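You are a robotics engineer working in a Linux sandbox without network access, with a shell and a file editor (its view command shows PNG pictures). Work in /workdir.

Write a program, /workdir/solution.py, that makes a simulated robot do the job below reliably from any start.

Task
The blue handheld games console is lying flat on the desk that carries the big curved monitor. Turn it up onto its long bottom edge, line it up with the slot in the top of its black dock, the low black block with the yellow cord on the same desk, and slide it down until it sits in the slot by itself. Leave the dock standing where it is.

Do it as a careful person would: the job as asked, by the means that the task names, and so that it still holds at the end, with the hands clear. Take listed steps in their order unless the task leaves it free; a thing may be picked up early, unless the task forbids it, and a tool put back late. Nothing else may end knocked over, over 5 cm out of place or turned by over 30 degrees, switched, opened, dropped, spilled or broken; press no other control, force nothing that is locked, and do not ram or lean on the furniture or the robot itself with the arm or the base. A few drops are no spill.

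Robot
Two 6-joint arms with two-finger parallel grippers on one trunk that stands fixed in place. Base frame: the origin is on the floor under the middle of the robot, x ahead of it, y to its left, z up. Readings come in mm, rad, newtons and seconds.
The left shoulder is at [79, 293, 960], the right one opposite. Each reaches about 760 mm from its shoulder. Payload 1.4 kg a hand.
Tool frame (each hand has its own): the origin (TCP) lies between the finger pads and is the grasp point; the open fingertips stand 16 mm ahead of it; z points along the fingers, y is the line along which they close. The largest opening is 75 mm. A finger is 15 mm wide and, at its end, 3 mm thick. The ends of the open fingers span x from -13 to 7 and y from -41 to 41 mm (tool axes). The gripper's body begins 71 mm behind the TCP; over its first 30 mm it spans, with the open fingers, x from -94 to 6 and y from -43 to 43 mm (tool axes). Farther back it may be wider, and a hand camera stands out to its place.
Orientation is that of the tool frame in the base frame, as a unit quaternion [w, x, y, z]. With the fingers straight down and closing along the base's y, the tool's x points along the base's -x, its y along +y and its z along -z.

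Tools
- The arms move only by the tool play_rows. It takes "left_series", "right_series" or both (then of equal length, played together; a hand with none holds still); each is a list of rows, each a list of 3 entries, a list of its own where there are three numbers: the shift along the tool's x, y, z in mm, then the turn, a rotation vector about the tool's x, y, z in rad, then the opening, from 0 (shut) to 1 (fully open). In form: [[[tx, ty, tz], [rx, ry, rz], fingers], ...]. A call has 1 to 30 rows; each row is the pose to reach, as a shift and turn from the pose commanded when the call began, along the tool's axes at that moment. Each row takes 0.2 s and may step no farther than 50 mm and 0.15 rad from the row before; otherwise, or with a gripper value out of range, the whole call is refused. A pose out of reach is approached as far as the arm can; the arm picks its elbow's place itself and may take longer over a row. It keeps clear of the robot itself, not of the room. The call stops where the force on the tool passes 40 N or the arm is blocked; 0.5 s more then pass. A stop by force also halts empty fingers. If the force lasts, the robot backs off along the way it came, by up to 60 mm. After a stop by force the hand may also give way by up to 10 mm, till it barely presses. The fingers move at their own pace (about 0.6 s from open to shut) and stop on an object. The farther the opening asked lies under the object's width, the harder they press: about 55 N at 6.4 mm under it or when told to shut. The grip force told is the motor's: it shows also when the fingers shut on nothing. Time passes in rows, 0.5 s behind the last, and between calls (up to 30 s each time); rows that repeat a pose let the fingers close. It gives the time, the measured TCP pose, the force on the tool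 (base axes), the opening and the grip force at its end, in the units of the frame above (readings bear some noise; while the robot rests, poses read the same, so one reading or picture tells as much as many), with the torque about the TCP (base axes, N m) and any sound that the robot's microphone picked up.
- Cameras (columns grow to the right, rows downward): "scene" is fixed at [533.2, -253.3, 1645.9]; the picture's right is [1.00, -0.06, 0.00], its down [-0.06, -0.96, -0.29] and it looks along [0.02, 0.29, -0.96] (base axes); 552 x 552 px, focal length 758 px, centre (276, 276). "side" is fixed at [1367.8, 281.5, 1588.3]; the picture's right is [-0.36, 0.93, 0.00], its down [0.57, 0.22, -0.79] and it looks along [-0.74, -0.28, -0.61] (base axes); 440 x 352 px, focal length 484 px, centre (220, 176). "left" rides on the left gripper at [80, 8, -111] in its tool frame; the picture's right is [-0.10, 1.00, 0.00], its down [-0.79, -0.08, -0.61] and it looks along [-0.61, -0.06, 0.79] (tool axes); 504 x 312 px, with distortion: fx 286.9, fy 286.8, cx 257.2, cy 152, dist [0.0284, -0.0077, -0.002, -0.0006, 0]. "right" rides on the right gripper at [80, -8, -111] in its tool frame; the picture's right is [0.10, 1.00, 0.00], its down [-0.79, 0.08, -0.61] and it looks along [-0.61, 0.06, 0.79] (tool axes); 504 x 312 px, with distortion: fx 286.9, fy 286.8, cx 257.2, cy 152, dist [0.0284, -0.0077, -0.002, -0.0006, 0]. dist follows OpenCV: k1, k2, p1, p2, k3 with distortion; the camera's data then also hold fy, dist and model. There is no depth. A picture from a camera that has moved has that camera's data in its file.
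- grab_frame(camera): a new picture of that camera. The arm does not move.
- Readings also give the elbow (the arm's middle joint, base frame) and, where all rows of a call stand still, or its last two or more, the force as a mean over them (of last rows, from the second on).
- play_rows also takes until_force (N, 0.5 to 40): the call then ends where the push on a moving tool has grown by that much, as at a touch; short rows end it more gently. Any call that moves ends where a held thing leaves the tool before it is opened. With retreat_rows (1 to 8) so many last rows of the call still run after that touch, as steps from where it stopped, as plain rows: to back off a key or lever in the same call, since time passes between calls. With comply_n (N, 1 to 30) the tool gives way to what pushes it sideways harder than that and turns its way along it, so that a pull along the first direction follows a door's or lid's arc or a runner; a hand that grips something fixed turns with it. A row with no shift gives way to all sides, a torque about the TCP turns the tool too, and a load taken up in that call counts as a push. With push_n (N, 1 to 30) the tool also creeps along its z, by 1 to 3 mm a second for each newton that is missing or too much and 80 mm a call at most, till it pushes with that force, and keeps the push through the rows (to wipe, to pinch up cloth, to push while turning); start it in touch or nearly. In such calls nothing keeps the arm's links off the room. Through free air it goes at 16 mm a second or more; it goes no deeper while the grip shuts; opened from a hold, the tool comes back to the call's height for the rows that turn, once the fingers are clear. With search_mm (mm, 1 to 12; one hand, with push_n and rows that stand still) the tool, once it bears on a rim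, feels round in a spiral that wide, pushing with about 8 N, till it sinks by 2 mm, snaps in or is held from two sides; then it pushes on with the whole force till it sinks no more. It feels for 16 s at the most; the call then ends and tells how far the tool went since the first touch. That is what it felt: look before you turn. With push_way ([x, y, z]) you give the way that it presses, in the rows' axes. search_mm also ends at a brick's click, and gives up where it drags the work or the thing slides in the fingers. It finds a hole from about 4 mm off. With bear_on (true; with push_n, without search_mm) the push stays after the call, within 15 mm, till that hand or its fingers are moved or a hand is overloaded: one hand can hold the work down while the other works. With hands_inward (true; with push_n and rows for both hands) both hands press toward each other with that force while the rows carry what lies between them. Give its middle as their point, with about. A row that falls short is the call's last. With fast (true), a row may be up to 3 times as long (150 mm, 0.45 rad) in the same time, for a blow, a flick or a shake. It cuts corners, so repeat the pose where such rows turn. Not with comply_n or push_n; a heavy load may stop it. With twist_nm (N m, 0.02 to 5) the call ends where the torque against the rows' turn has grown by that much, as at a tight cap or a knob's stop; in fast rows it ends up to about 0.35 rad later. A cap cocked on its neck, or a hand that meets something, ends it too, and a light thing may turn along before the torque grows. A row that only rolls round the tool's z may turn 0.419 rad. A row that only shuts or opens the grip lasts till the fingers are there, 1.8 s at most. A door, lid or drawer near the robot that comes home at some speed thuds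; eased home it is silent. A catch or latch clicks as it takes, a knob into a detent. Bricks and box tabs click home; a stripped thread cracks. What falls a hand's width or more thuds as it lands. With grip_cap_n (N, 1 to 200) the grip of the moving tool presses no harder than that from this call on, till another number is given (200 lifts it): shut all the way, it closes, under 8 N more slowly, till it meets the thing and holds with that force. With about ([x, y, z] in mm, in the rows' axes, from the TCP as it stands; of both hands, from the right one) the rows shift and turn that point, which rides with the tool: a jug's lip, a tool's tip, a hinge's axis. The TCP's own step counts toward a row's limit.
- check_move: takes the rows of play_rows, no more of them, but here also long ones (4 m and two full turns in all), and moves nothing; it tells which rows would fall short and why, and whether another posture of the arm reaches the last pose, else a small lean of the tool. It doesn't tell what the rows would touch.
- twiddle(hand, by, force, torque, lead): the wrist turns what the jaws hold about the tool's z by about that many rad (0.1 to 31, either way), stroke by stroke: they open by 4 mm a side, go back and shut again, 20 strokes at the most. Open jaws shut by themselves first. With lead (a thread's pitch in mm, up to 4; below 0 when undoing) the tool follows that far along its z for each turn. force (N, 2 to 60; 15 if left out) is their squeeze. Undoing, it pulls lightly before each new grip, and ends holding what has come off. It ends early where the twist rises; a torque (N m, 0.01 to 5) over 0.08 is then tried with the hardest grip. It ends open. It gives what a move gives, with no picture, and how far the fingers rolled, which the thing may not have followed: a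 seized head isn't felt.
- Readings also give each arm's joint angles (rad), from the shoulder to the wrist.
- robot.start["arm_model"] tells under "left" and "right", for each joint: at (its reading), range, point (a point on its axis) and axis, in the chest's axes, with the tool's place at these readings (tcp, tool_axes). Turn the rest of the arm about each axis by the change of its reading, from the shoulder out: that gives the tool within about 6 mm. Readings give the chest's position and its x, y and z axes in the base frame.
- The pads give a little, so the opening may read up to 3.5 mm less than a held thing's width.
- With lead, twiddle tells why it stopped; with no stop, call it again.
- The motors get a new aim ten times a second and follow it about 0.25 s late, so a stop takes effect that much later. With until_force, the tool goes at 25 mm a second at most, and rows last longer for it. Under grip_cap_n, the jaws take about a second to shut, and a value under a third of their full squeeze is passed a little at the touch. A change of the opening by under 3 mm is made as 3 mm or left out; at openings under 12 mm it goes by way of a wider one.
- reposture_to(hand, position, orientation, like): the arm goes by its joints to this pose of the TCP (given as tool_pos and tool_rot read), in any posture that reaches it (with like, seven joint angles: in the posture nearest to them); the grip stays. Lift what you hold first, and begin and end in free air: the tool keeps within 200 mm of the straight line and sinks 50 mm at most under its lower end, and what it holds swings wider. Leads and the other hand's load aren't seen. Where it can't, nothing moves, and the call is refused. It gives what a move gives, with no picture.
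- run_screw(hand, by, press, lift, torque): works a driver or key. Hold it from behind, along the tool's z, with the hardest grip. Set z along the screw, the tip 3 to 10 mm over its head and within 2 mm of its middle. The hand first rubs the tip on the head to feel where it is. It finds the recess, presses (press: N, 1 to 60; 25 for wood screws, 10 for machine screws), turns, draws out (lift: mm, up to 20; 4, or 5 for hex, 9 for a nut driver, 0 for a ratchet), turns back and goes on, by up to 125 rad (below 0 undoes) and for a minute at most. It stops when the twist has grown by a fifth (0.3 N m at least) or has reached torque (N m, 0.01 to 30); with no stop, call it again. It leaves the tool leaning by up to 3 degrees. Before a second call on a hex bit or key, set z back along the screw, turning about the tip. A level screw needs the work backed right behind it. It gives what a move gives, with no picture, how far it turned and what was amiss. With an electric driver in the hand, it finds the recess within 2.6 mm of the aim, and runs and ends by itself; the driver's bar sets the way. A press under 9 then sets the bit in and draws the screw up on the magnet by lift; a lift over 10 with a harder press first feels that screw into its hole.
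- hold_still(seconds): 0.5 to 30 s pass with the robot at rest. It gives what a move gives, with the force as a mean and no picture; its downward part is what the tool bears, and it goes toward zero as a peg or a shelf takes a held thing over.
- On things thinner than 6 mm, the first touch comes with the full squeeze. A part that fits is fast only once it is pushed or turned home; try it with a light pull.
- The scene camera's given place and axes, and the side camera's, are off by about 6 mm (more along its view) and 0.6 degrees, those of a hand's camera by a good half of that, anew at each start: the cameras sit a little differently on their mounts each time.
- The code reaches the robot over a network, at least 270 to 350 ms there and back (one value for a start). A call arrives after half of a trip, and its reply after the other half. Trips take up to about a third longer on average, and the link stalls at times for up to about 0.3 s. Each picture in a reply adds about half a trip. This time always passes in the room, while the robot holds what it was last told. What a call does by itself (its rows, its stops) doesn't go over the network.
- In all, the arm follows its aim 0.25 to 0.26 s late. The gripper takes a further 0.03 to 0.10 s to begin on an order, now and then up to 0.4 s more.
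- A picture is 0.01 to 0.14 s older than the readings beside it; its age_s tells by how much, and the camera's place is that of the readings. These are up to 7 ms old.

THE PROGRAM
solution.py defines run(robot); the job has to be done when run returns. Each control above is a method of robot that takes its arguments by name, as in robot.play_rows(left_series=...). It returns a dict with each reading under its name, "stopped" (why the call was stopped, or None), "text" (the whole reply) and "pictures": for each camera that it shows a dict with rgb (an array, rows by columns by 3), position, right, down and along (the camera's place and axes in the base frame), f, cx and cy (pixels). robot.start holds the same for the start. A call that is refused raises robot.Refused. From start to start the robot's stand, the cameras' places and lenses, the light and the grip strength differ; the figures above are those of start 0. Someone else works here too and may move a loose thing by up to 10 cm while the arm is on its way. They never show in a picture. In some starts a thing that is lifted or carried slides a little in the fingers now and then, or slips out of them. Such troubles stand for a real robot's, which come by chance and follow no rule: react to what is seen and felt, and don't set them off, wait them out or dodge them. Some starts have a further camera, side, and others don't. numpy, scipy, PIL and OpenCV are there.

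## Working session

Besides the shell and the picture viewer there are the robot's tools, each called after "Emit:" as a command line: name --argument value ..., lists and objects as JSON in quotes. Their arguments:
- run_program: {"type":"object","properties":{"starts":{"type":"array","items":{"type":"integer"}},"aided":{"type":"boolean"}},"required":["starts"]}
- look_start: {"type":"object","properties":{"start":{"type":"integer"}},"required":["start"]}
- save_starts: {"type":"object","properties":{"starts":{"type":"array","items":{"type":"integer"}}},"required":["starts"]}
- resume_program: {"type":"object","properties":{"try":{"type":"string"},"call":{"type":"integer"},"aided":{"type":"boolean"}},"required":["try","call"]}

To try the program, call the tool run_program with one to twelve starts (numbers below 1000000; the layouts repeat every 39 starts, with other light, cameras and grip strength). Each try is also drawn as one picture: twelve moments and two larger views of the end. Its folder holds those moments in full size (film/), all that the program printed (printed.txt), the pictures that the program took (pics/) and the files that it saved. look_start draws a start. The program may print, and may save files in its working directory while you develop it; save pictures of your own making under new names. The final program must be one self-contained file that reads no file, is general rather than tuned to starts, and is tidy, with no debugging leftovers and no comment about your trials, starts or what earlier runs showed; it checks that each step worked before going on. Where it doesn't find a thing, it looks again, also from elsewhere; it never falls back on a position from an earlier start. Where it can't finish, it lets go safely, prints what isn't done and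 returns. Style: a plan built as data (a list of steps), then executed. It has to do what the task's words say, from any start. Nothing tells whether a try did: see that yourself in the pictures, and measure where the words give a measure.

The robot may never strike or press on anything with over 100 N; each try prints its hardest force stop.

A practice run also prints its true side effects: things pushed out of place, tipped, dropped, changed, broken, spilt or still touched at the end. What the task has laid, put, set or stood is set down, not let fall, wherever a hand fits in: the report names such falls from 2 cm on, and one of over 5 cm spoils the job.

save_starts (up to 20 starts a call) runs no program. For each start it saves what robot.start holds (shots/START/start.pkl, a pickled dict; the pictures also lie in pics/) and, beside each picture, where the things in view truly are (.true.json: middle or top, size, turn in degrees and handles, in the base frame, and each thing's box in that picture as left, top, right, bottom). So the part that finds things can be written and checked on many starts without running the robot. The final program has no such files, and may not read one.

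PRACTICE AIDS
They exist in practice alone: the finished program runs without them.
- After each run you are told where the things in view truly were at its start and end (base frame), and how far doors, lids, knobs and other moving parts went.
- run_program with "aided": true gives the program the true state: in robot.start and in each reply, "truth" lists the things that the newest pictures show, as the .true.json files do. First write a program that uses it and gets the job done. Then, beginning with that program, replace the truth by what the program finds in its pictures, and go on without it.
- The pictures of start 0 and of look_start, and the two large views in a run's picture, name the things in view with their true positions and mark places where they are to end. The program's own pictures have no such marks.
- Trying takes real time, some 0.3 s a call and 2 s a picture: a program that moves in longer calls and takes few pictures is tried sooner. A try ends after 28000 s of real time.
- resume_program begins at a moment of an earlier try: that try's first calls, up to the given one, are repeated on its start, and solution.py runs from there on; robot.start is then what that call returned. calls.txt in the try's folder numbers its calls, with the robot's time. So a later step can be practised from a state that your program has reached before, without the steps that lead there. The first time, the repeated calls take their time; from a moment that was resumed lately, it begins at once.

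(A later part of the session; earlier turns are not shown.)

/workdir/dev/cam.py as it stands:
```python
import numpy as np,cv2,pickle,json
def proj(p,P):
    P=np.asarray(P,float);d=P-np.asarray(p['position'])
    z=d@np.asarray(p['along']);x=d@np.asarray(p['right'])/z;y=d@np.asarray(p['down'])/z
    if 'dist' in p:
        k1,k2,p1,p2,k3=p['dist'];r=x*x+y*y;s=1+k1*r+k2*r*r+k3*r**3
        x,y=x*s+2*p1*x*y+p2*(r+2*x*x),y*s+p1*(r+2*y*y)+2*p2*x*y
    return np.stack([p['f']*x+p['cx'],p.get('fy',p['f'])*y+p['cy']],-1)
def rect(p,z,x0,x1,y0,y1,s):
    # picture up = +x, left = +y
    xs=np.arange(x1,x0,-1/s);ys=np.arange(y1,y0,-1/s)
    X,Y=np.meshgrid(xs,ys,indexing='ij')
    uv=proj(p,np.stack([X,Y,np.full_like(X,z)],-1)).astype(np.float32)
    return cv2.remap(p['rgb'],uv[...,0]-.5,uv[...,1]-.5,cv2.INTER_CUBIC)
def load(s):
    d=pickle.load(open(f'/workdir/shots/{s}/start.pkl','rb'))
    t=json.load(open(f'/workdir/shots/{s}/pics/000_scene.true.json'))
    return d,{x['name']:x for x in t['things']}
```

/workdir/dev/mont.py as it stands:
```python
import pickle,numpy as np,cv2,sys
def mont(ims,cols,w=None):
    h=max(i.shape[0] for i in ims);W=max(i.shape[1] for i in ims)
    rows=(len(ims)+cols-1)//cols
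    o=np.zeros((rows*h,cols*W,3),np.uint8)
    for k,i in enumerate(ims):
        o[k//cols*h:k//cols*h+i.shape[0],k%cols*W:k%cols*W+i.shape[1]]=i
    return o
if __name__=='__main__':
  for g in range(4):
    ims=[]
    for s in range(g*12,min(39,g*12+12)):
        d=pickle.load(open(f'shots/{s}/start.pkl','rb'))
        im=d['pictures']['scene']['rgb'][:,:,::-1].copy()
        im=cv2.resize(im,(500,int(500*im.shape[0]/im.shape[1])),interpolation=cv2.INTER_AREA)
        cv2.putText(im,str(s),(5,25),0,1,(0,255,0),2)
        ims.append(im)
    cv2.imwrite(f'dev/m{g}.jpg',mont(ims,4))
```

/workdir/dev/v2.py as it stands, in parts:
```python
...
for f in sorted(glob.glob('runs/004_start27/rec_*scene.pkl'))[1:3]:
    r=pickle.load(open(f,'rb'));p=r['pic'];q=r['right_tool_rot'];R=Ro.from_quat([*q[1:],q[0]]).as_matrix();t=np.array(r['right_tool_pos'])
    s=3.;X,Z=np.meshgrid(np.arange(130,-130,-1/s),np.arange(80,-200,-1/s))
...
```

Emit:
run_program --starts '[0,1,2,3,4,5,6,7,8,9,10,11]' --aided true

```text
start 0: the program ran to its end; ended at 59 s after 48 calls; force stops 0; side effects: handheld is still touched; picture: runs/007_start0/film.png
truly, at the start (base frame, mm): handheld console middle [640.0, -166.0, 729.0], turned 0.0 degrees; console dock slot top [628.0, 85.0, 732.0], turned 28.0 degrees; console dock middle [628.0, 85.0, 770.0], turned 28.0 degrees; curved monitor power button middle [719.0, -11.0, 901.0], slid to -0.0 (shut 0.0, open 2.0)
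truly, at the end (base frame, mm): handheld console middle [622.0, 46.0, 826.0], turned 28.0 degrees; console dock slot top [628.0, 85.0, 732.0], turned 28.0 degrees; console dock middle [628.0, 85.0, 770.0], turned 28.0 degrees; curved monitor power button middle [719.0, -11.0, 901.0], slid to -0.0 (shut 0.0, open 2.0); coiled earphone lead middle [900.0, -120.0, 724.0], turned 117.0 degrees; round marker middle [901.0, 175.0, 729.0], turned -60.0 degrees; round marker middle [941.0, 50.0, 729.0], turned -15.0 degrees
truly, parts that move: curved monitor power button slides from 0 (shut) to 2 (open) mm: -0 at the start, -0 to -0 on the way, -0 at the end
rho 10 [-0.06  1.31  0.    1.93 -1.48  0.74  1.31]
right grip 0 gap 17.8 55.8 F [0.4, -0.5, -0.1] None [ 531.3 -173.5  746.3]
  truth scene up [[628.0, -117.0, 777.0], 1.0, 8, [716.0, 838.0]]
  truth scene near [[622.0, 46.0, 826.0], 28.0, 7, [766.0, 886.0]]

start 1: the program ran to its end; ended at 55 s after 48 calls; force stops 0; side effects: handheld is still touched; picture: runs/007_start1/film.png
truly, at the start (base frame, mm): handheld console middle [640.0, -66.0, 729.0], turned 0.0 degrees; console dock slot top [628.0, 185.0, 732.0], turned 28.0 degrees; console dock middle [628.0, 185.0, 770.0], turned 28.0 degrees
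truly, at the end (base frame, mm): handheld console middle [628.0, 150.0, 824.0], turned 26.0 degrees; console dock slot top [628.0, 185.0, 732.0], turned 28.0 degrees; console dock middle [628.0, 185.0, 770.0], turned 28.0 degrees; coiled earphone lead middle [900.0, -20.0, 724.0], turned 117.0 degrees; round marker middle [901.0, 275.0, 729.0], turned -60.0 degrees; round marker middle [941.0, 151.0, 729.0], turned -15.0 degrees
truly, parts that move: curved monitor power button slides from 0 (shut) to 2 (open) mm: -0 at the start, -0 to -0 on the way, -0 at the end
rho 10 [ 0.2   1.32  0.    1.89 -1.5   1.    1.37]
right grip 0 gap 17.8 59.0 F [1.2, -0.9, -2.3] None [531.  -72.7 742.4]
  truth scene up [[636.0, -16.0, 791.0], -1.0, 1, [742.0, 839.0]]
  truth scene near [[628.0, 150.0, 824.0], 26.0, 5, [768.0, 880.0]]

start 2: the program ran to its end; ended at 56 s after 48 calls; force stops 0; side effects: handheld is still touched; picture: runs/007_start2/film.png
truly, at the start (base frame, mm): handheld console middle [590.0, -116.0, 729.0], turned 0.0 degrees; console dock slot top [578.0, 135.0, 732.0], turned 28.0 degrees; console dock middle [578.0, 135.0, 770.0], turned 28.0 degrees; curved monitor power button middle [669.0, 39.0, 901.0], slid to -0.0 (shut 0.0, open 2.0)
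truly, at the end (base frame, mm): handheld console middle [577.0, 90.0, 819.0], turned 28.0 degrees; console dock slot top [578.0, 135.0, 732.0], turned 28.0 degrees; console dock middle [578.0, 135.0, 770.0], turned 28.0 degrees; curved monitor power button middle [669.0, 39.0, 901.0], slid to -0.0 (shut 0.0, open 2.0); coiled earphone lead middle [850.0, -70.0, 724.0], turned 117.0 degrees; round marker middle [851.0, 225.0, 729.0], turned -60.0 degrees; round marker middle [891.0, 101.0, 729.0], turned -15.0 degrees
truly, parts that move: curved monitor power button slides from 0 (shut) to 2 (open) mm: -0 at the start, -0 to -0 on the way, -0 at the end
rho 20 [ 0.12  1.13  0.    2.23 -1.48  0.95  1.14]
right grip 0 gap 17.9 56.3 F [0.3, -0.7, 1.7] None [ 485.7 -117.3  764.7]
  truth scene up [[579.0, -75.0, 772.0], 0.0, 4, [717.0, 826.0]]
  truth scene near [[577.0, 90.0, 819.0], 28.0, 2, [769.0, 869.0]]

start 3: the program ran to its end; ended at 70 s after 53 calls; force stops 1, the hardest at 40 N; side effects: handheld is still touched; picture: runs/007_start3/film.png
truly, at the start (base frame, mm): handheld console middle [640.0, -116.0, 729.0], turned 0.0 degrees; console dock slot top [628.0, 135.0, 732.0], turned 28.0 degrees; console dock middle [628.0, 135.0, 770.0], turned 28.0 degrees; curved monitor power button middle [719.0, 39.0, 901.0], slid to -0.0 (shut 0.0, open 2.0)
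truly, at the end (base frame, mm): handheld console middle [631.0, 92.0, 848.0], turned 27.0 degrees; console dock slot top [628.0, 135.0, 732.0], turned 28.0 degrees; console dock middle [628.0, 135.0, 770.0], turned 28.0 degrees; curved monitor power button middle [720.0, 39.0, 901.0], slid to -0.0 (shut 0.0, open 2.0); coiled earphone lead middle [900.0, -70.0, 724.0], turned 117.0 degrees; round marker middle [901.0, 225.0, 729.0], turned -60.0 degrees; round marker middle [941.0, 101.0, 729.0], turned -15.0 degrees
truly, parts that move: curved monitor power button slides from 0 (shut) to 2 (open) mm: -0 at the start, -0 to -0 on the way, -0 at the end
rho 12 [ 0.08  1.28  0.    1.94 -1.46  0.88  1.3 ]
right grip 0 gap 38.2 54.2 F [2.4, -0.1, -3.8] None [ 532.2 -124.7  736.8]
right grip 1 gap 75.0 0.1 F [-1.0, 0.0, -0.8] None [ 531.2 -124.6  735.3]
right grip 0 gap 17.8 59.5 F [-0.4, 0.1, 1.2] None [ 525.3 -122.6  756.9]
  truth scene up [[630.0, -77.0, 775.0], 0.0, 8, [715.0, 835.0]]
  truth scene near [[631.0, 92.0, 848.0], 27.0, 9, [785.0, 912.0]]

start 4: the program ran to its end; ended at 74 s after 55 calls; force stops 0; side effects: handheld is still touched; picture: runs/007_start4/film.png
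truly, at the start (base frame, mm): handheld console middle [640.0, -166.0, 729.0], turned 0.0 degrees; console dock slot top [628.0, 85.0, 732.0], turned 28.0 degrees; console dock middle [628.0, 85.0, 770.0], turned 28.0 degrees
truly, at the end (base frame, mm): handheld console middle [629.0, 47.0, 821.0], turned 26.0 degrees; console dock slot top [628.0, 85.0, 732.0], turned 28.0 degrees; console dock middle [628.0, 85.0, 770.0], turned 28.0 degrees; curved monitor power button middle [719.0, -11.0, 901.0], slid to -0.0 (shut 0.0, open 2.0); coiled earphone lead middle [900.0, -120.0, 724.0], turned 117.0 degrees; round marker middle [901.0, 175.0, 729.0], turned -60.0 degrees; round marker middle [941.0, 50.0, 729.0], turned -15.0 degrees
truly, parts that move: curved monitor power button slides from 0 (shut) to 2 (open) mm: -0 at the start, -0 to -0 on the way, -0 at the end
rho 10 [-0.06  1.31  0.    1.93 -1.49  0.74  1.31]
right grip 0 gap 37.0 50.3 F [5.5, 1.3, -6.4] None [ 531.7 -175.8  731.7]
right grip 1 gap 75.1 0.0 F [1.2, 0.5, -5.0] None [ 527.8 -174.6  730.3]
right grip 0 gap 17.8 54.0 F [0.8, 0.4, -1.4] None [ 524.4 -174.5  748.3]
  truth scene up [[631.0, -119.0, 781.0], -1.0, 8, [719.0, 843.0]]
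  truth scene near [[629.0, 47.0, 821.0], 26.0, 12, [752.0, 891.0]]

start 5: the program ran to its end; ended at 58 s after 48 calls; force stops 0; side effects: handheld is still touched; picture: runs/007_start5/film.png
truly, at the start (base frame, mm): handheld console middle [640.0, -66.0, 729.0], turned 0.0 degrees; console dock slot top [628.0, 185.0, 732.0], turned 28.0 degrees; console dock middle [628.0, 185.0, 770.0], turned 28.0 degrees
truly, at the end (base frame, mm): handheld console middle [616.0, 139.0, 781.0], turned 29.0 degrees; console dock slot top [627.0, 188.0, 732.0], turned 30.0 degrees; console dock middle [627.0, 188.0, 770.0], turned 30.0 degrees; coiled earphone lead middle [900.0, -20.0, 724.0], turned 117.0 degrees; round marker middle [901.0, 275.0, 729.0], turned -60.0 degrees; round marker middle [941.0, 151.0, 729.0], turned -15.0 degrees
truly, parts that move: curved monitor power button slides from 0 (shut) to 2 (open) mm: -0 at the start, -0 to -0 on the way, -0 at the end
rho 10 [ 0.2   1.32  0.    1.89 -1.5   1.    1.37]
right grip 0 gap 17.6 58.3 F [2.0, 0.1, 0.2] None [532.  -73.3 745.6]
  truth scene up [[633.0, -13.0, 767.0], 1.0, 7, [720.0, 814.0]]
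  truth scene near [[616.0, 139.0, 781.0], 29.0, 10, [719.0, 844.0]]

start 6: the program ran to its end; ended at 56 s after 47 calls; force stops 0; side effects: handheld is still touched; picture: runs/007_start6/film.png
truly, at the start (base frame, mm): handheld console middle [590.0, -116.0, 729.0], turned 0.0 degrees; console dock slot top [578.0, 135.0, 732.0], turned 28.0 degrees; console dock middle [578.0, 135.0, 770.0], turned 28.0 degrees; curved monitor power button middle [669.0, 39.0, 901.0], slid to -0.0 (shut 0.0, open 2.0)
truly, at the end (base frame, mm): handheld console middle [576.0, 94.0, 825.0], turned 27.0 degrees; console dock slot top [578.0, 135.0, 732.0], turned 28.0 degrees; console dock middle [578.0, 135.0, 770.0], turned 28.0 degrees; curved monitor power button middle [669.0, 39.0, 901.0], slid to -0.0 (shut 0.0, open 2.0); coiled earphone lead middle [850.0, -70.0, 724.0], turned 117.0 degrees; round marker middle [851.0, 225.0, 729.0], turned -60.0 degrees; round marker middle [891.0, 101.0, 729.0], turned -15.0 degrees
truly, parts that move: curved monitor power button slides from 0 (shut) to 2 (open) mm: -0 at the start, -0 to -0 on the way, -0 at the end
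rho 20 [ 0.12  1.13  0.    2.23 -1.48  0.95  1.14]
right grip 0 gap 18.1 47.9 F [0.2, 0.1, -1.4] None [ 480.3 -118.   754.8]
  truth scene up [[578.0, -73.0, 781.0], -1.0, 4, [728.0, 834.0]]
  truth scene near [[576.0, 94.0, 825.0], 27.0, 4, [772.0, 879.0]]

start 7: the program ran to its end; ended at 56 s after 46 calls; force stops 0; side effects: handheld is still touched; picture: runs/007_start7/film.png
truly, at the start (base frame, mm): handheld console middle [640.0, -116.0, 729.0], turned 0.0 degrees; console dock slot top [628.0, 135.0, 732.0], turned 28.0 degrees; console dock middle [628.0, 135.0, 770.0], turned 28.0 degrees; curved monitor power button middle [719.0, 39.0, 901.0], slid to -0.0 (shut 0.0, open 2.0)
truly, at the end (base frame, mm): handheld console middle [635.0, 115.0, 840.0], turned 29.0 degrees; console dock slot top [628.0, 135.0, 732.0], turned 28.0 degrees; console dock middle [628.0, 135.0, 770.0], turned 28.0 degrees; curved monitor power button middle [719.0, 39.0, 901.0], slid to -0.0 (shut 0.0, open 2.0); coiled earphone lead middle [900.0, -70.0, 724.0], turned 117.0 degrees; round marker middle [901.0, 225.0, 729.0], turned -60.0 degrees; round marker middle [941.0, 100.0, 729.0], turned -15.0 degrees
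truly, parts that move: curved monitor power button slides from 0 (shut) to 2 (open) mm: -0 at the start, -0 to -0 on the way, -0 at the end
rho 12 [ 0.08  1.28  0.    1.95 -1.47  0.88  1.3 ]
right grip 0 gap 17.9 50.0 F [0.8, 0.0, -3.0] None [ 526.2 -123.7  731.9]
  truth scene up [[647.0, -58.0, 802.0], 1.0, 3, [750.0, 855.0]]
  truth scene near [[635.0, 115.0, 840.0], 29.0, 1, [793.0, 888.0]]

start 8: the program ran to its end; ended at 67 s after 55 calls; force stops 0; side effects: handheld is still touched; picture: runs/007_start8/film.png
truly, at the start (base frame, mm): handheld console middle [640.0, -166.0, 729.0], turned 0.0 degrees; console dock slot top [628.0, 85.0, 732.0], turned 28.0 degrees; console dock middle [628.0, 85.0, 770.0], turned 28.0 degrees
truly, at the end (base frame, mm): handheld console middle [630.0, 43.0, 830.0], turned 26.0 degrees; console dock slot top [628.0, 85.0, 732.0], turned 28.0 degrees; console dock middle [628.0, 85.0, 770.0], turned 28.0 degrees; curved monitor power button middle [719.0, -11.0, 901.0], slid to -0.0 (shut 0.0, open 2.0); coiled earphone lead middle [900.0, -120.0, 724.0], turned 117.0 degrees; round marker middle [901.0, 175.0, 729.0], turned -60.0 degrees; round marker middle [941.0, 50.0, 729.0], turned -15.0 degrees
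truly, parts that move: curved monitor power button slides from 0 (shut) to 2 (open) mm: -0 at the start, -0 to -0 on the way, -0 at the end
rho 10 [-0.06  1.31  0.    1.93 -1.49  0.74  1.31]
right grip 0 gap 36.7 50.0 F [4.8, 0.5, -6.1] None [ 531.1 -176.1  731.8]
right grip 1 gap 74.5 0.0 F [1.8, 0.3, -4.1] None [ 529.8 -175.2  731.7]
right grip 0 gap 17.9 52.1 F [1.5, 0.4, -2.9] None [ 523.  -173.9  747.5]
  truth scene up [[632.0, -123.0, 783.0], -2.0, 5, [727.0, 839.0]]
  truth scene near [[630.0, 43.0, 830.0], 26.0, 5, [774.0, 885.0]]

start 9: the program ran to its end; ended at 55 s after 47 calls; force stops 0; side effects: handheld is still touched; picture: runs/007_start9/film.png
truly, at the start (base frame, mm): handheld console middle [640.0, -66.0, 729.0], turned 0.0 degrees; console dock slot top [628.0, 185.0, 732.0], turned 28.0 degrees; console dock middle [628.0, 185.0, 770.0], turned 28.0 degrees; curved monitor power button middle [719.0, 89.0, 901.0], slid to -0.0 (shut 0.0, open 2.0)
truly, at the end (base frame, mm): handheld console middle [631.0, 145.0, 823.0], turned 27.0 degrees; console dock slot top [628.0, 185.0, 732.0], turned 28.0 degrees; console dock middle [628.0, 185.0, 770.0], turned 28.0 degrees; curved monitor power button middle [719.0, 89.0, 901.0], slid to -0.0 (shut 0.0, open 2.0); coiled earphone lead middle [900.0, -20.0, 724.0], turned 117.0 degrees; round marker middle [901.0, 275.0, 729.0], turned -60.0 degrees; round marker middle [941.0, 151.0, 729.0], turned -15.0 degrees
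truly, parts that move: curved monitor power button slides from 0 (shut) to 2 (open) mm: -0 at the start, -0 to -0 on the way, -0 at the end
rho 10 [ 0.2   1.32  0.    1.89 -1.5   1.    1.37]
right grip 0 gap 17.7 52.4 F [0.7, -0.7, -2.7] None [529.5 -74.4 743.9]
  truth scene up [[635.0, -22.0, 782.0], -1.0, 3, [730.0, 833.0]]
  truth scene near [[631.0, 145.0, 823.0], 27.0, 3, [771.0, 875.0]]

start 10: the program ran to its end; ended at 57 s after 48 calls; force stops 0; side effects: handheld is still touched; picture: runs/007_start10/film.png
truly, at the start (base frame, mm): handheld console middle [590.0, -116.0, 729.0], turned 0.0 degrees; console dock slot top [578.0, 135.0, 732.0], turned 28.0 degrees; console dock middle [578.0, 135.0, 770.0], turned 28.0 degrees; curved monitor power button middle [669.0, 39.0, 901.0], slid to -0.0 (shut 0.0, open 2.0)
truly, at the end (base frame, mm): handheld console middle [583.0, 103.0, 819.0], turned 30.0 degrees; console dock slot top [578.0, 135.0, 732.0], turned 28.0 degrees; console dock middle [578.0, 135.0, 770.0], turned 28.0 degrees; curved monitor power button middle [669.0, 39.0, 901.0], slid to -0.0 (shut 0.0, open 2.0); coiled earphone lead middle [850.0, -70.0, 724.0], turned 117.0 degrees; round marker middle [851.0, 225.0, 729.0], turned -60.0 degrees; round marker middle [891.0, 101.0, 729.0], turned -15.0 degrees
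truly, parts that move: curved monitor power button slides from 0 (shut) to 2 (open) mm: -0 at the start, -0 to -0 on the way, -0 at the end
rho 20 [ 0.12  1.13  0.    2.23 -1.48  0.95  1.14]
right grip 0 gap 17.8 49.8 F [-0.5, -1.5, 2.6] None [ 481.5 -119.8  755.7]
  truth scene up [[593.0, -63.0, 781.0], 3.0, 2, [733.0, 829.0]]
  truth scene near [[583.0, 103.0, 819.0], 30.0, 2, [770.0, 868.0]]

start 11: the program ran to its end; ended at 62 s after 49 calls; force stops 0; side effects: handheld is still touched; picture: runs/007_start11/film.png
truly, at the start (base frame, mm): handheld console middle [640.0, -116.0, 729.0], turned 0.0 degrees; console dock slot top [628.0, 135.0, 732.0], turned 28.0 degrees; console dock middle [628.0, 135.0, 770.0], turned 28.0 degrees
truly, at the end (base frame, mm): handheld console middle [630.0, 113.0, 835.0], turned 31.0 degrees; console dock slot top [628.0, 135.0, 732.0], turned 28.0 degrees; console dock middle [628.0, 135.0, 770.0], turned 28.0 degrees; coiled earphone lead middle [900.0, -70.0, 724.0], turned 117.0 degrees; round marker middle [901.0, 225.0, 729.0], turned -60.0 degrees; round marker middle [941.0, 100.0, 729.0], turned -15.0 degrees
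truly, parts that move: curved monitor power button slides from 0 (shut) to 2 (open) mm: -0 at the start, -0 to -0 on the way, -0 at the end
rho 12 [ 0.08  1.28  0.    1.94 -1.46  0.88  1.3 ]
right grip 0 gap 17.8 56.1 F [-0.4, 0.2, 1.0] None [ 527.6 -121.5  739.9]
  truth scene up [[640.0, -57.0, 803.0], 4.0, 5, [756.0, 850.0]]
  truth scene near [[630.0, 113.0, 835.0], 31.0, 6, [780.0, 890.0]]
```

```bash
cd /workdir; cut -c1-330 runs/007_start3/log.txt | head -8; echo; tail -14 runs/007_start5/log.txt | cut -c1-170; cat > dev/recs.py <<'E'
import sys,glob,pickle,cv2,numpy as np
sys.path.insert(0,'/workdir/dev')
from mont import mont
def recs(run): return [pickle.load(open(f,'rb')) for f in sorted(glob.glob(f'/workdir/runs/{run}/rec_*.pkl'))]
def truth(r): return {t['name']:t for t in r.get('truth') or []}
if __name__=='__main__':
    out,cols,sc=sys.argv[1],int(sys.argv[2]),float(sys.argv[3]);sel=sys.argv[4].split(',');ims=[]
    for run in sys.argv[5:]:
        for r in recs(run):
            if r['cam']+':'+r['tag'] in sel or r['cam']+':*' in sel:
                im=(255*(r['pic']['rgb'][:,:,::-1]/255.)**.7).astype(np.uint8);im=cv2.resize(im,None,fx=sc,fy=sc,interpolation=cv2.INTER_AREA if sc<1 else cv2.INTER_CUBIC)
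                cv2.putText(im,run[4:]+' '+r['tag'],(4,14),0,.5,(0,255,0),1);ims.append(im)
    cv2.imwrite(out,mont(ims,cols))
E
python3 dev/recs.py dev/a.jpg 4 1 'right:*,left:*' 007_start5
```

```text
left move [330. 330. 920.] got [331.2 330.2 920.1] rot err [0.44 0.6  0.27] F [0.5, -1.2, -0.1] T [0.08, 0.03, 0.09] gap 75.0 0.0 stop None q [-0.099, 0.044, 0.0, 2.005, 0.929, 1.564, -0.094]
right move [ 400. -300.  860.] got [ 399.7 -300.   857.3] rot err [-0.01  0.6  -0.07] F [6.8, -0.4, -1.1] T [-0.04, 0.09, -0.12] gap 75.0 0.0 stop None q [-0.073, 0.138, 0.0, 2.217, 0.351, 1.286, -0.534]
left move [523.62 -10.93 848.96] got [523.2 -10.5 857. ] rot err [-0.44 -1.1   0.38] F [3.1, -2.9, 1.8] T [0.1, 0.06, 0.11] gap 75.0 0.1 stop None q [0.569, 0.803, 0.0, 1.272, 0.447, 1.454, -0.175]
left move [510.99 216.95 930.59] got [511.6 214.  919.9] rot err [ 0.48  1.4  -0.48] F [1.4, -0.2, -3.0] T [-0.01, -0.08, 0.08] gap 75.0 0.0 stop None q [0.145, 0.541, 0.0, 1.384, 0.843, 1.316, -0.546]
right move [ 485.   -182.35  830.64] got [ 487.3 -183.9  840.9] rot err [ 0.12 -1.42  0.11] F [0.8, -1.3, 2.8] T [-0.04, 0.1, 0.05] gap 75.0 0.0 stop None q [-0.017, 0.559, 0.0, 2.354, -0.841, 0.934, 0.782]
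right move [ 510.   -189.86  734.86] got [ 508.1 -186.5  729.2] rot err [-0.52  0.52 -0.12] F [-1.9, 0.6, 2.8] T [-0.1, -0.17, -0.01] gap 75.0 0.1 stop None q [-0.087, 1.295, 0.0, 2.019, -1.499, 0.726, 1.239]
right move [ 510.   -189.86  734.86] got [ 508.8 -190.7  731.6] rot err [ 0.13  0.58 -0.31] F [-1.0, 1.4, 0.6] T [-0.07, 0.01, 0.0] gap 75.0 0.0 stop None q [-0.098, 1.293, 0.0, 2.018, -1.504, 0.716, 1.25]
right move [ 530.   -124.86  734.86] got [ 529.7 -126.8  742.1] rot err [ 0.17 -1.55  0.53] F [-2.1, 0.6, 1.4] T [0.01, -0.14, 0.0] gap 75.0 0.2 stop None q [0.07, 1.293, 0.0, 1.937, -1.492, 0.867, 1.297]

right move [530.15 -65.65 780.92] got [525.2 -66.6 771. ] rot err [-1.51  1.81 -0.07] F [3.4, 2.3, -7.6] T [0.09, -0.1, 0.08] gap 17.6 58.1 stop None q [0.283, 0.909, 0.0
right move [530.   -41.21 804.73] got [520.7 -47.  794.4] rot err [-0.45  2.13 -0.25] F [-0.8, -1.0, -4.8] T [0.11, 0.0, 0.01] gap 17.6 58.3 stop None q [0.443, 0.71, 0.0
right move [530.   -41.21 804.73] got [521.8 -45.7 795.9] rot err [-0.96  2.26 -0.18] F [-2.3, -1.0, -2.8] T [0.1, 0.17, 0.02] gap 17.6 58.2 stop None q [0.447, 0.71, 0.0
right move [530. -11. 808.] got [540.2  -5.1 831.7] rot err [ 2.1  -3.31  0.62] F [-6.3, -3.5, -1.4] T [0.16, 0.06, 0.07] gap 17.6 58.2 stop None q [0.642, 0.789, 0.0, 1.
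right move [530. -11. 808.] got [539.2  -7.  823.8] rot err [ 0.62 -2.65  0.01] F [-7.8, -6.3, 2.0] T [0.13, -0.07, 0.09] gap 17.3 58.2 stop None q [0.646, 0.812, 0.0, 1.
right move [561.95  53.61 805.  ] got [577.7  43.4 823.5] rot err [-0.8  -3.84 -3.31] F [-9.8, -7.7, 4.7] T [-0.08, -0.2, -0.17] gap 17.3 57.8 stop None q [0.625, 0.981, 
right move [561.95  53.61 805.  ] got [576.3  52.8 823. ] rot err [ 0.78 -2.88 -0.93] F [-1.2, -3.0, 6.8] T [-0.24, 0.13, -0.17] gap 17.3 58.1 stop None q [0.625, 0.995, 
right move [561.95  53.61 805.  ] got [575.7  53.5 822.3] rot err [ 0.71 -2.79 -0.81] F [-0.6, -3.1, 9.2] T [-0.23, -0.15, -0.27] gap 17.3 57.9 stop None q [0.627, 0.997,
right move [561.95  53.61 852.  ] got [556.9  60.2 825.1] rot err [0.45 1.37 1.92] F [6.3, 1.5, 1.1] T [-0.09, -0.29, -0.11] gap 17.3 57.7 stop None q [0.639, 0.979, 0.0,
right move [561.95  53.61 852.  ] got [544.9  55.  826.6] rot err [-1.16  5.31  1.31] F [7.8, 5.4, -1.3] T [0.14, -0.3, 0.01] gap 17.3 58.1 stop None q [0.641, 0.976, 0.0
right move [561.95  53.61 852.  ] got [543.7  52.2 827.7] rot err [-1.73  4.8   1.16] F [8.1, 5.2, -3.1] T [0.06, 0.01, 0.01] gap 17.3 58.4 stop None q [0.642, 0.96, 0.0,
right move [533.78 106.59 852.  ] got [525.9  92.2 847.4] rot err [-3.01  2.23 -0.41] F [3.9, 2.2, -3.8] T [-0.22, 0.3, -0.09] gap 17.3 57.7 stop None q [0.738, 0.979, 0.
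right move [533.78 106.59 852.  ] got [533.  101.8 851.3] rot err [-0.85  0.53 -0.61] F [-11.0, -11.5, -3.1] T [-0.16, 0.18, -0.07] gap 17.3 58.4 stop None q [0.742, 0.99
right move [533.78 106.59 852.  ] got [535.3 105.9 854.2] rot err [-0.15 -0.35 -0.53] F [0.9, -0.7, -1.4] T [-0.22, 0.3, -0.08] gap 17.3 58.4 stop None q [0.744, 0.997, 0
```

View /workdir/dev/a.jpg

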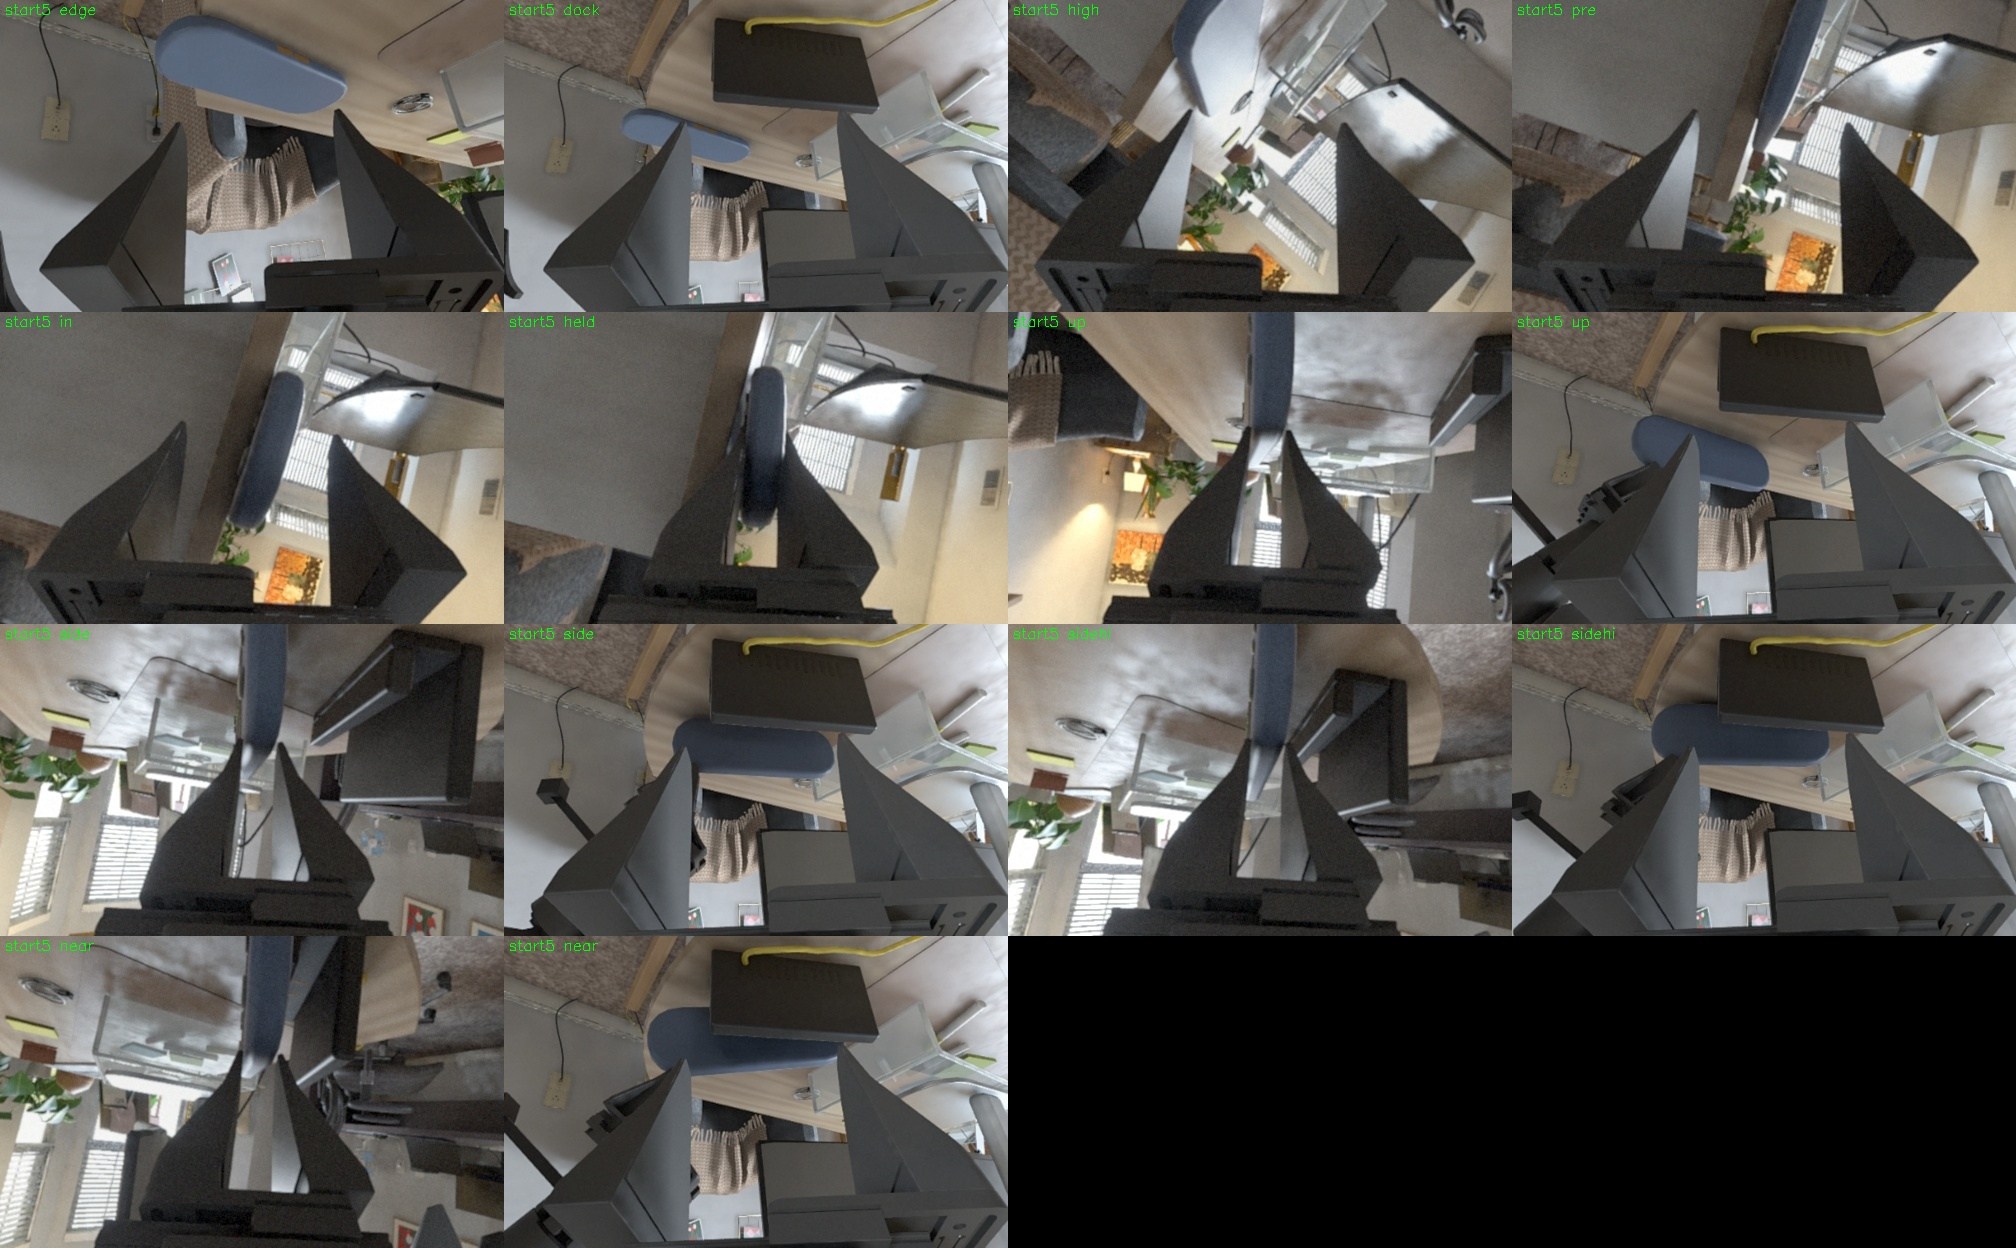

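```bash
cd /workdir; grep -n -B2 -A2 "stopped" runs/007_start3/log.txt | cut -c1-300; python3 dev/recs.py dev/a.jpg 4 .9 'right:in,right:side,right:sidehi,right:near,left:side,left:sidehi,left:near' 007_start3 007_start7;  python3 dev/recs.py dev/b.jpg 6 .6 'scene:near' 007_start{0,1,2,3,4,5,6,7,8,9,10,11}
```

```text
19-right move [531. -62. 808.] got [523.8 -65.  801.4] rot err [-1.28  2.08  0.09] F [-1.5, -2.0, -1.8] T [0.09, 0.17, -0.04] gap 17.8 58.5 stop None q [0.557, 0.74, 0.0, 1.677, 0.063, 1.951, 0.414]
20-right move [561.95   3.61 805.  ] got [548.3 -54.3 814.7] rot err [-11.51   3.15 -10.25] F [-22.9, -12.2, 11.9] T [-0.36, -0.85, -1.03] gap 17.8 59.4 stop None q [0.539, 0.827, 0.0, 1.424, 0.264, 1.833, 0.079]
21:right move [561.95   3.61 805.  ] got [535.6 -52.3 789. ] rot err [-11.65   8.02 -10.02] F [1.6, 1.7, 0.1] T [-0.12, 0.11, -0.08] gap 17.8 58.9 stop stopped in row 6 (right hand): the force on the tool passed its limit at 40 N (the readings are from after the stop); the commanded pose is now the 
22-right move [561.95   3.61 805.  ] got [548.3  -0.9 791.5] rot err [-1.06  3.26  0.74] F [-5.1, -3.3, -0.2] T [-0.14, 0.27, -0.01] gap 17.8 59.3 stop None q [0.553, 0.895, 0.0, 1.431, 0.086, 1.597, 0.047]
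23-right move [561.95   3.61 852.  ] got [552.5  -0.2 827.3] rot err [-0.77  1.91  0.85] F [-2.6, -1.9, -5.7] T [-0.01, 0.22, -0.02] gap 17.8 58.7 stop None q [0.553, 0.834, 0.0, 1.403, 0.155, 1.602, 0.04]
```

View /workdir/dev/a.jpg

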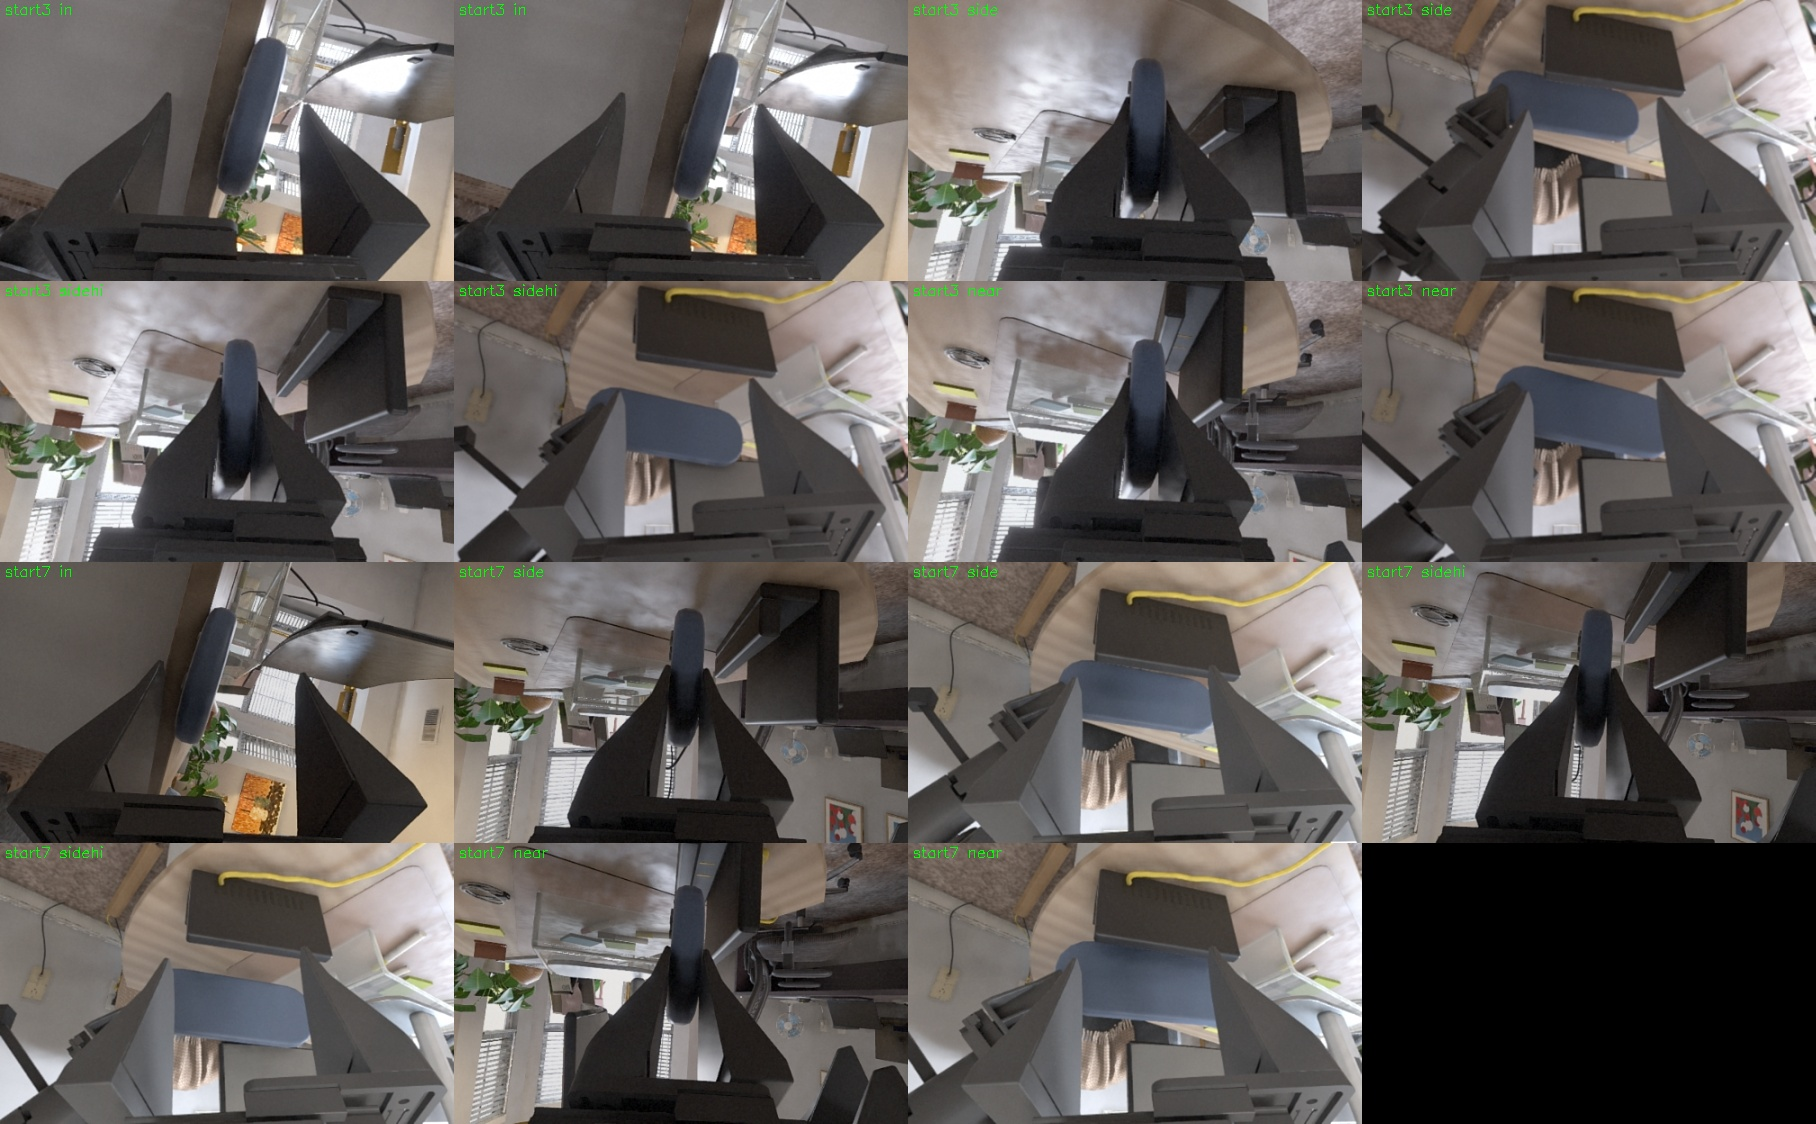

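View /workdir/dev/b.jpg

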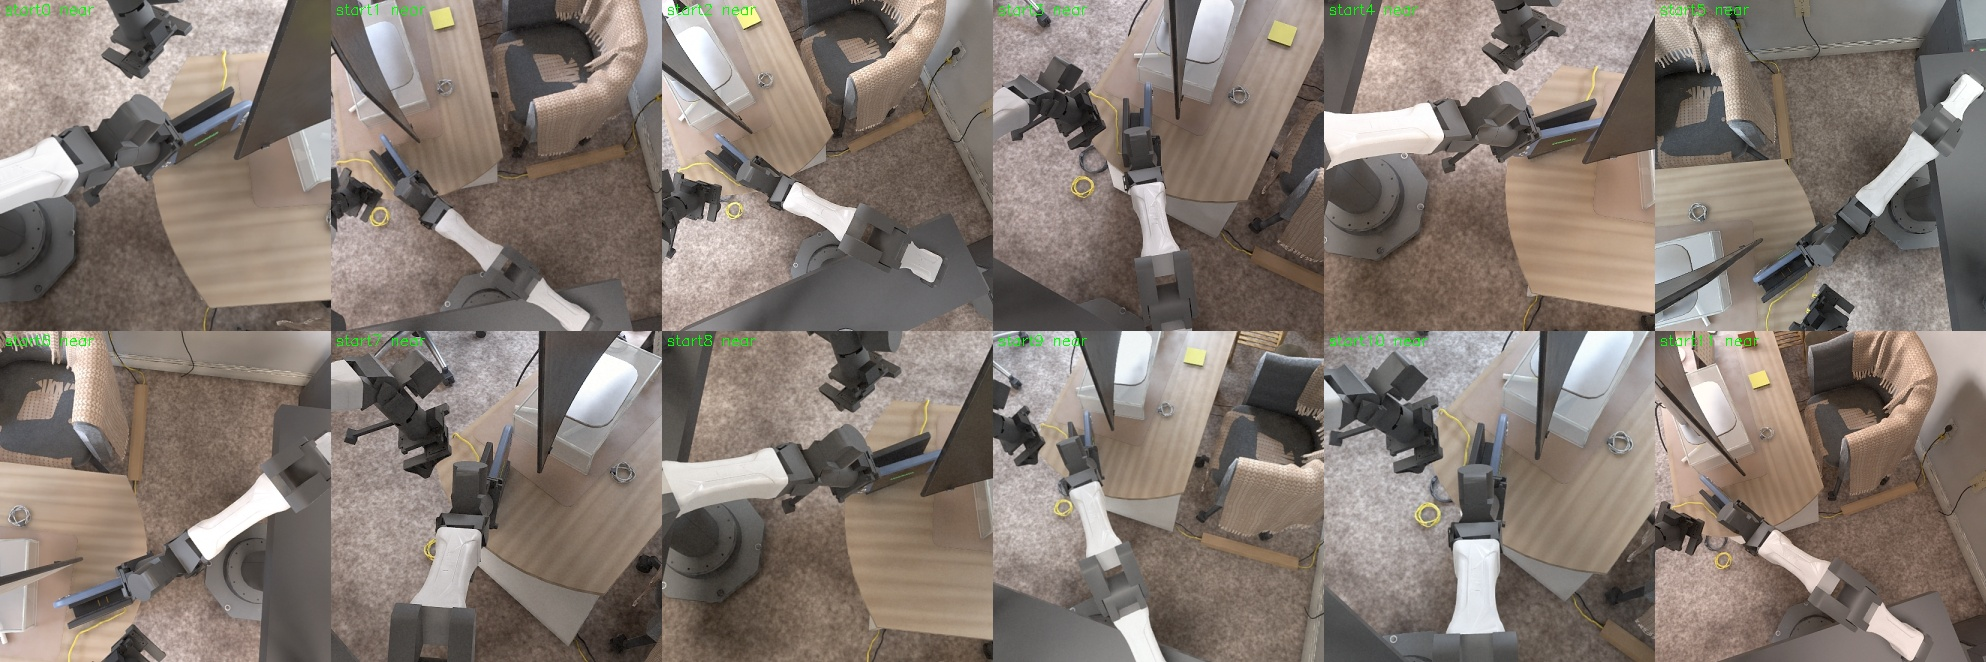

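```bash
cd /workdir; cat > dev/v3.py <<'E'
import sys,glob;sys.path.insert(0,'dev')
from cam import *;from mont import mont;from recs import *
from scipy.spatial.transform import Rotation as Ro
A=[]
for s in range(39):
    d,T=load(s);A.append(d['pictures']['right']['rgb'].astype(np.float32))
for s in range(12):
    for r in recs(f'007_start{s}'):
        if r['cam']=='right' and r['tag'] in('high','pre','in'): A+= [r['pic']['rgb'].astype(np.float32)]
m=np.median(np.array(A),0).astype(np.uint8)
d,T=load(0);p=dict(d['pictures']['right']);q=d['right_tool_rot'];R=Ro.from_quat([*q[1:],q[0]]).as_matrix();t=np.array(d['right_tool_pos'])
p['position']=R.T@(p['position']-t)
for k in('right','down','along'):p[k]=R.T@p[k]
print({k:p[k] for k in('position','right','down','along')})
p['rgb']=(255*(m/255.)**.5).astype(np.uint8)
ims=[];s=5.
def grid(im,a0,b0):
    for x in range(-120,130,10): cv2.line(im,(int((a0-x)*s),0),(int((a0-x)*s),2000),(0,200,0),1);cv2.putText(im,str(x),(int((a0-x)*s),12),0,.4,(0,0,255))
    for z in range(-200,80,10): cv2.line(im,(0,int((b0-z)*s)),(2000,int((b0-z)*s)),(0,200,0),1);cv2.putText(im,str(z),(0,int((b0-z)*s)),0,.4,(0,0,255))
    return im
def rm(P):
    uv=proj(p,P).astype(np.float32);return cv2.remap(p['rgb'],uv[...,0]-.5,uv[...,1]-.5,cv2.INTER_CUBIC)[:,:,::-1].copy()
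Y,Z=np.meshgrid(np.arange(90,-90,-1/s),np.arange(30,-75,-1/s))
a=grid(rm(np.stack([0*Y+6,Y,Z],-1)),90,30)
X,Z=np.meshgrid(np.arange(20,-80,-1/s),np.arange(30,-75,-1/s))
b=grid(rm(np.stack([X,0*X+37.5,Z],-1)),20,30);c=grid(rm(np.stack([X,0*X-37.5,Z],-1)),20,30)
cv2.imwrite('dev/a.jpg',np.hstack([a,b,c]))
E
python3 dev/v3.py
```

```text
{'position': array([  80.84152943,   -8.48056151, -110.3950053 ]), 'right': array([9.76757879e-02, 9.95236321e-01, 7.57937083e-05]), 'down': array([-0.78680924,  0.07728597, -0.61246504]), 'along': array([-0.6095192 ,  0.05970975,  0.79054268])}
```

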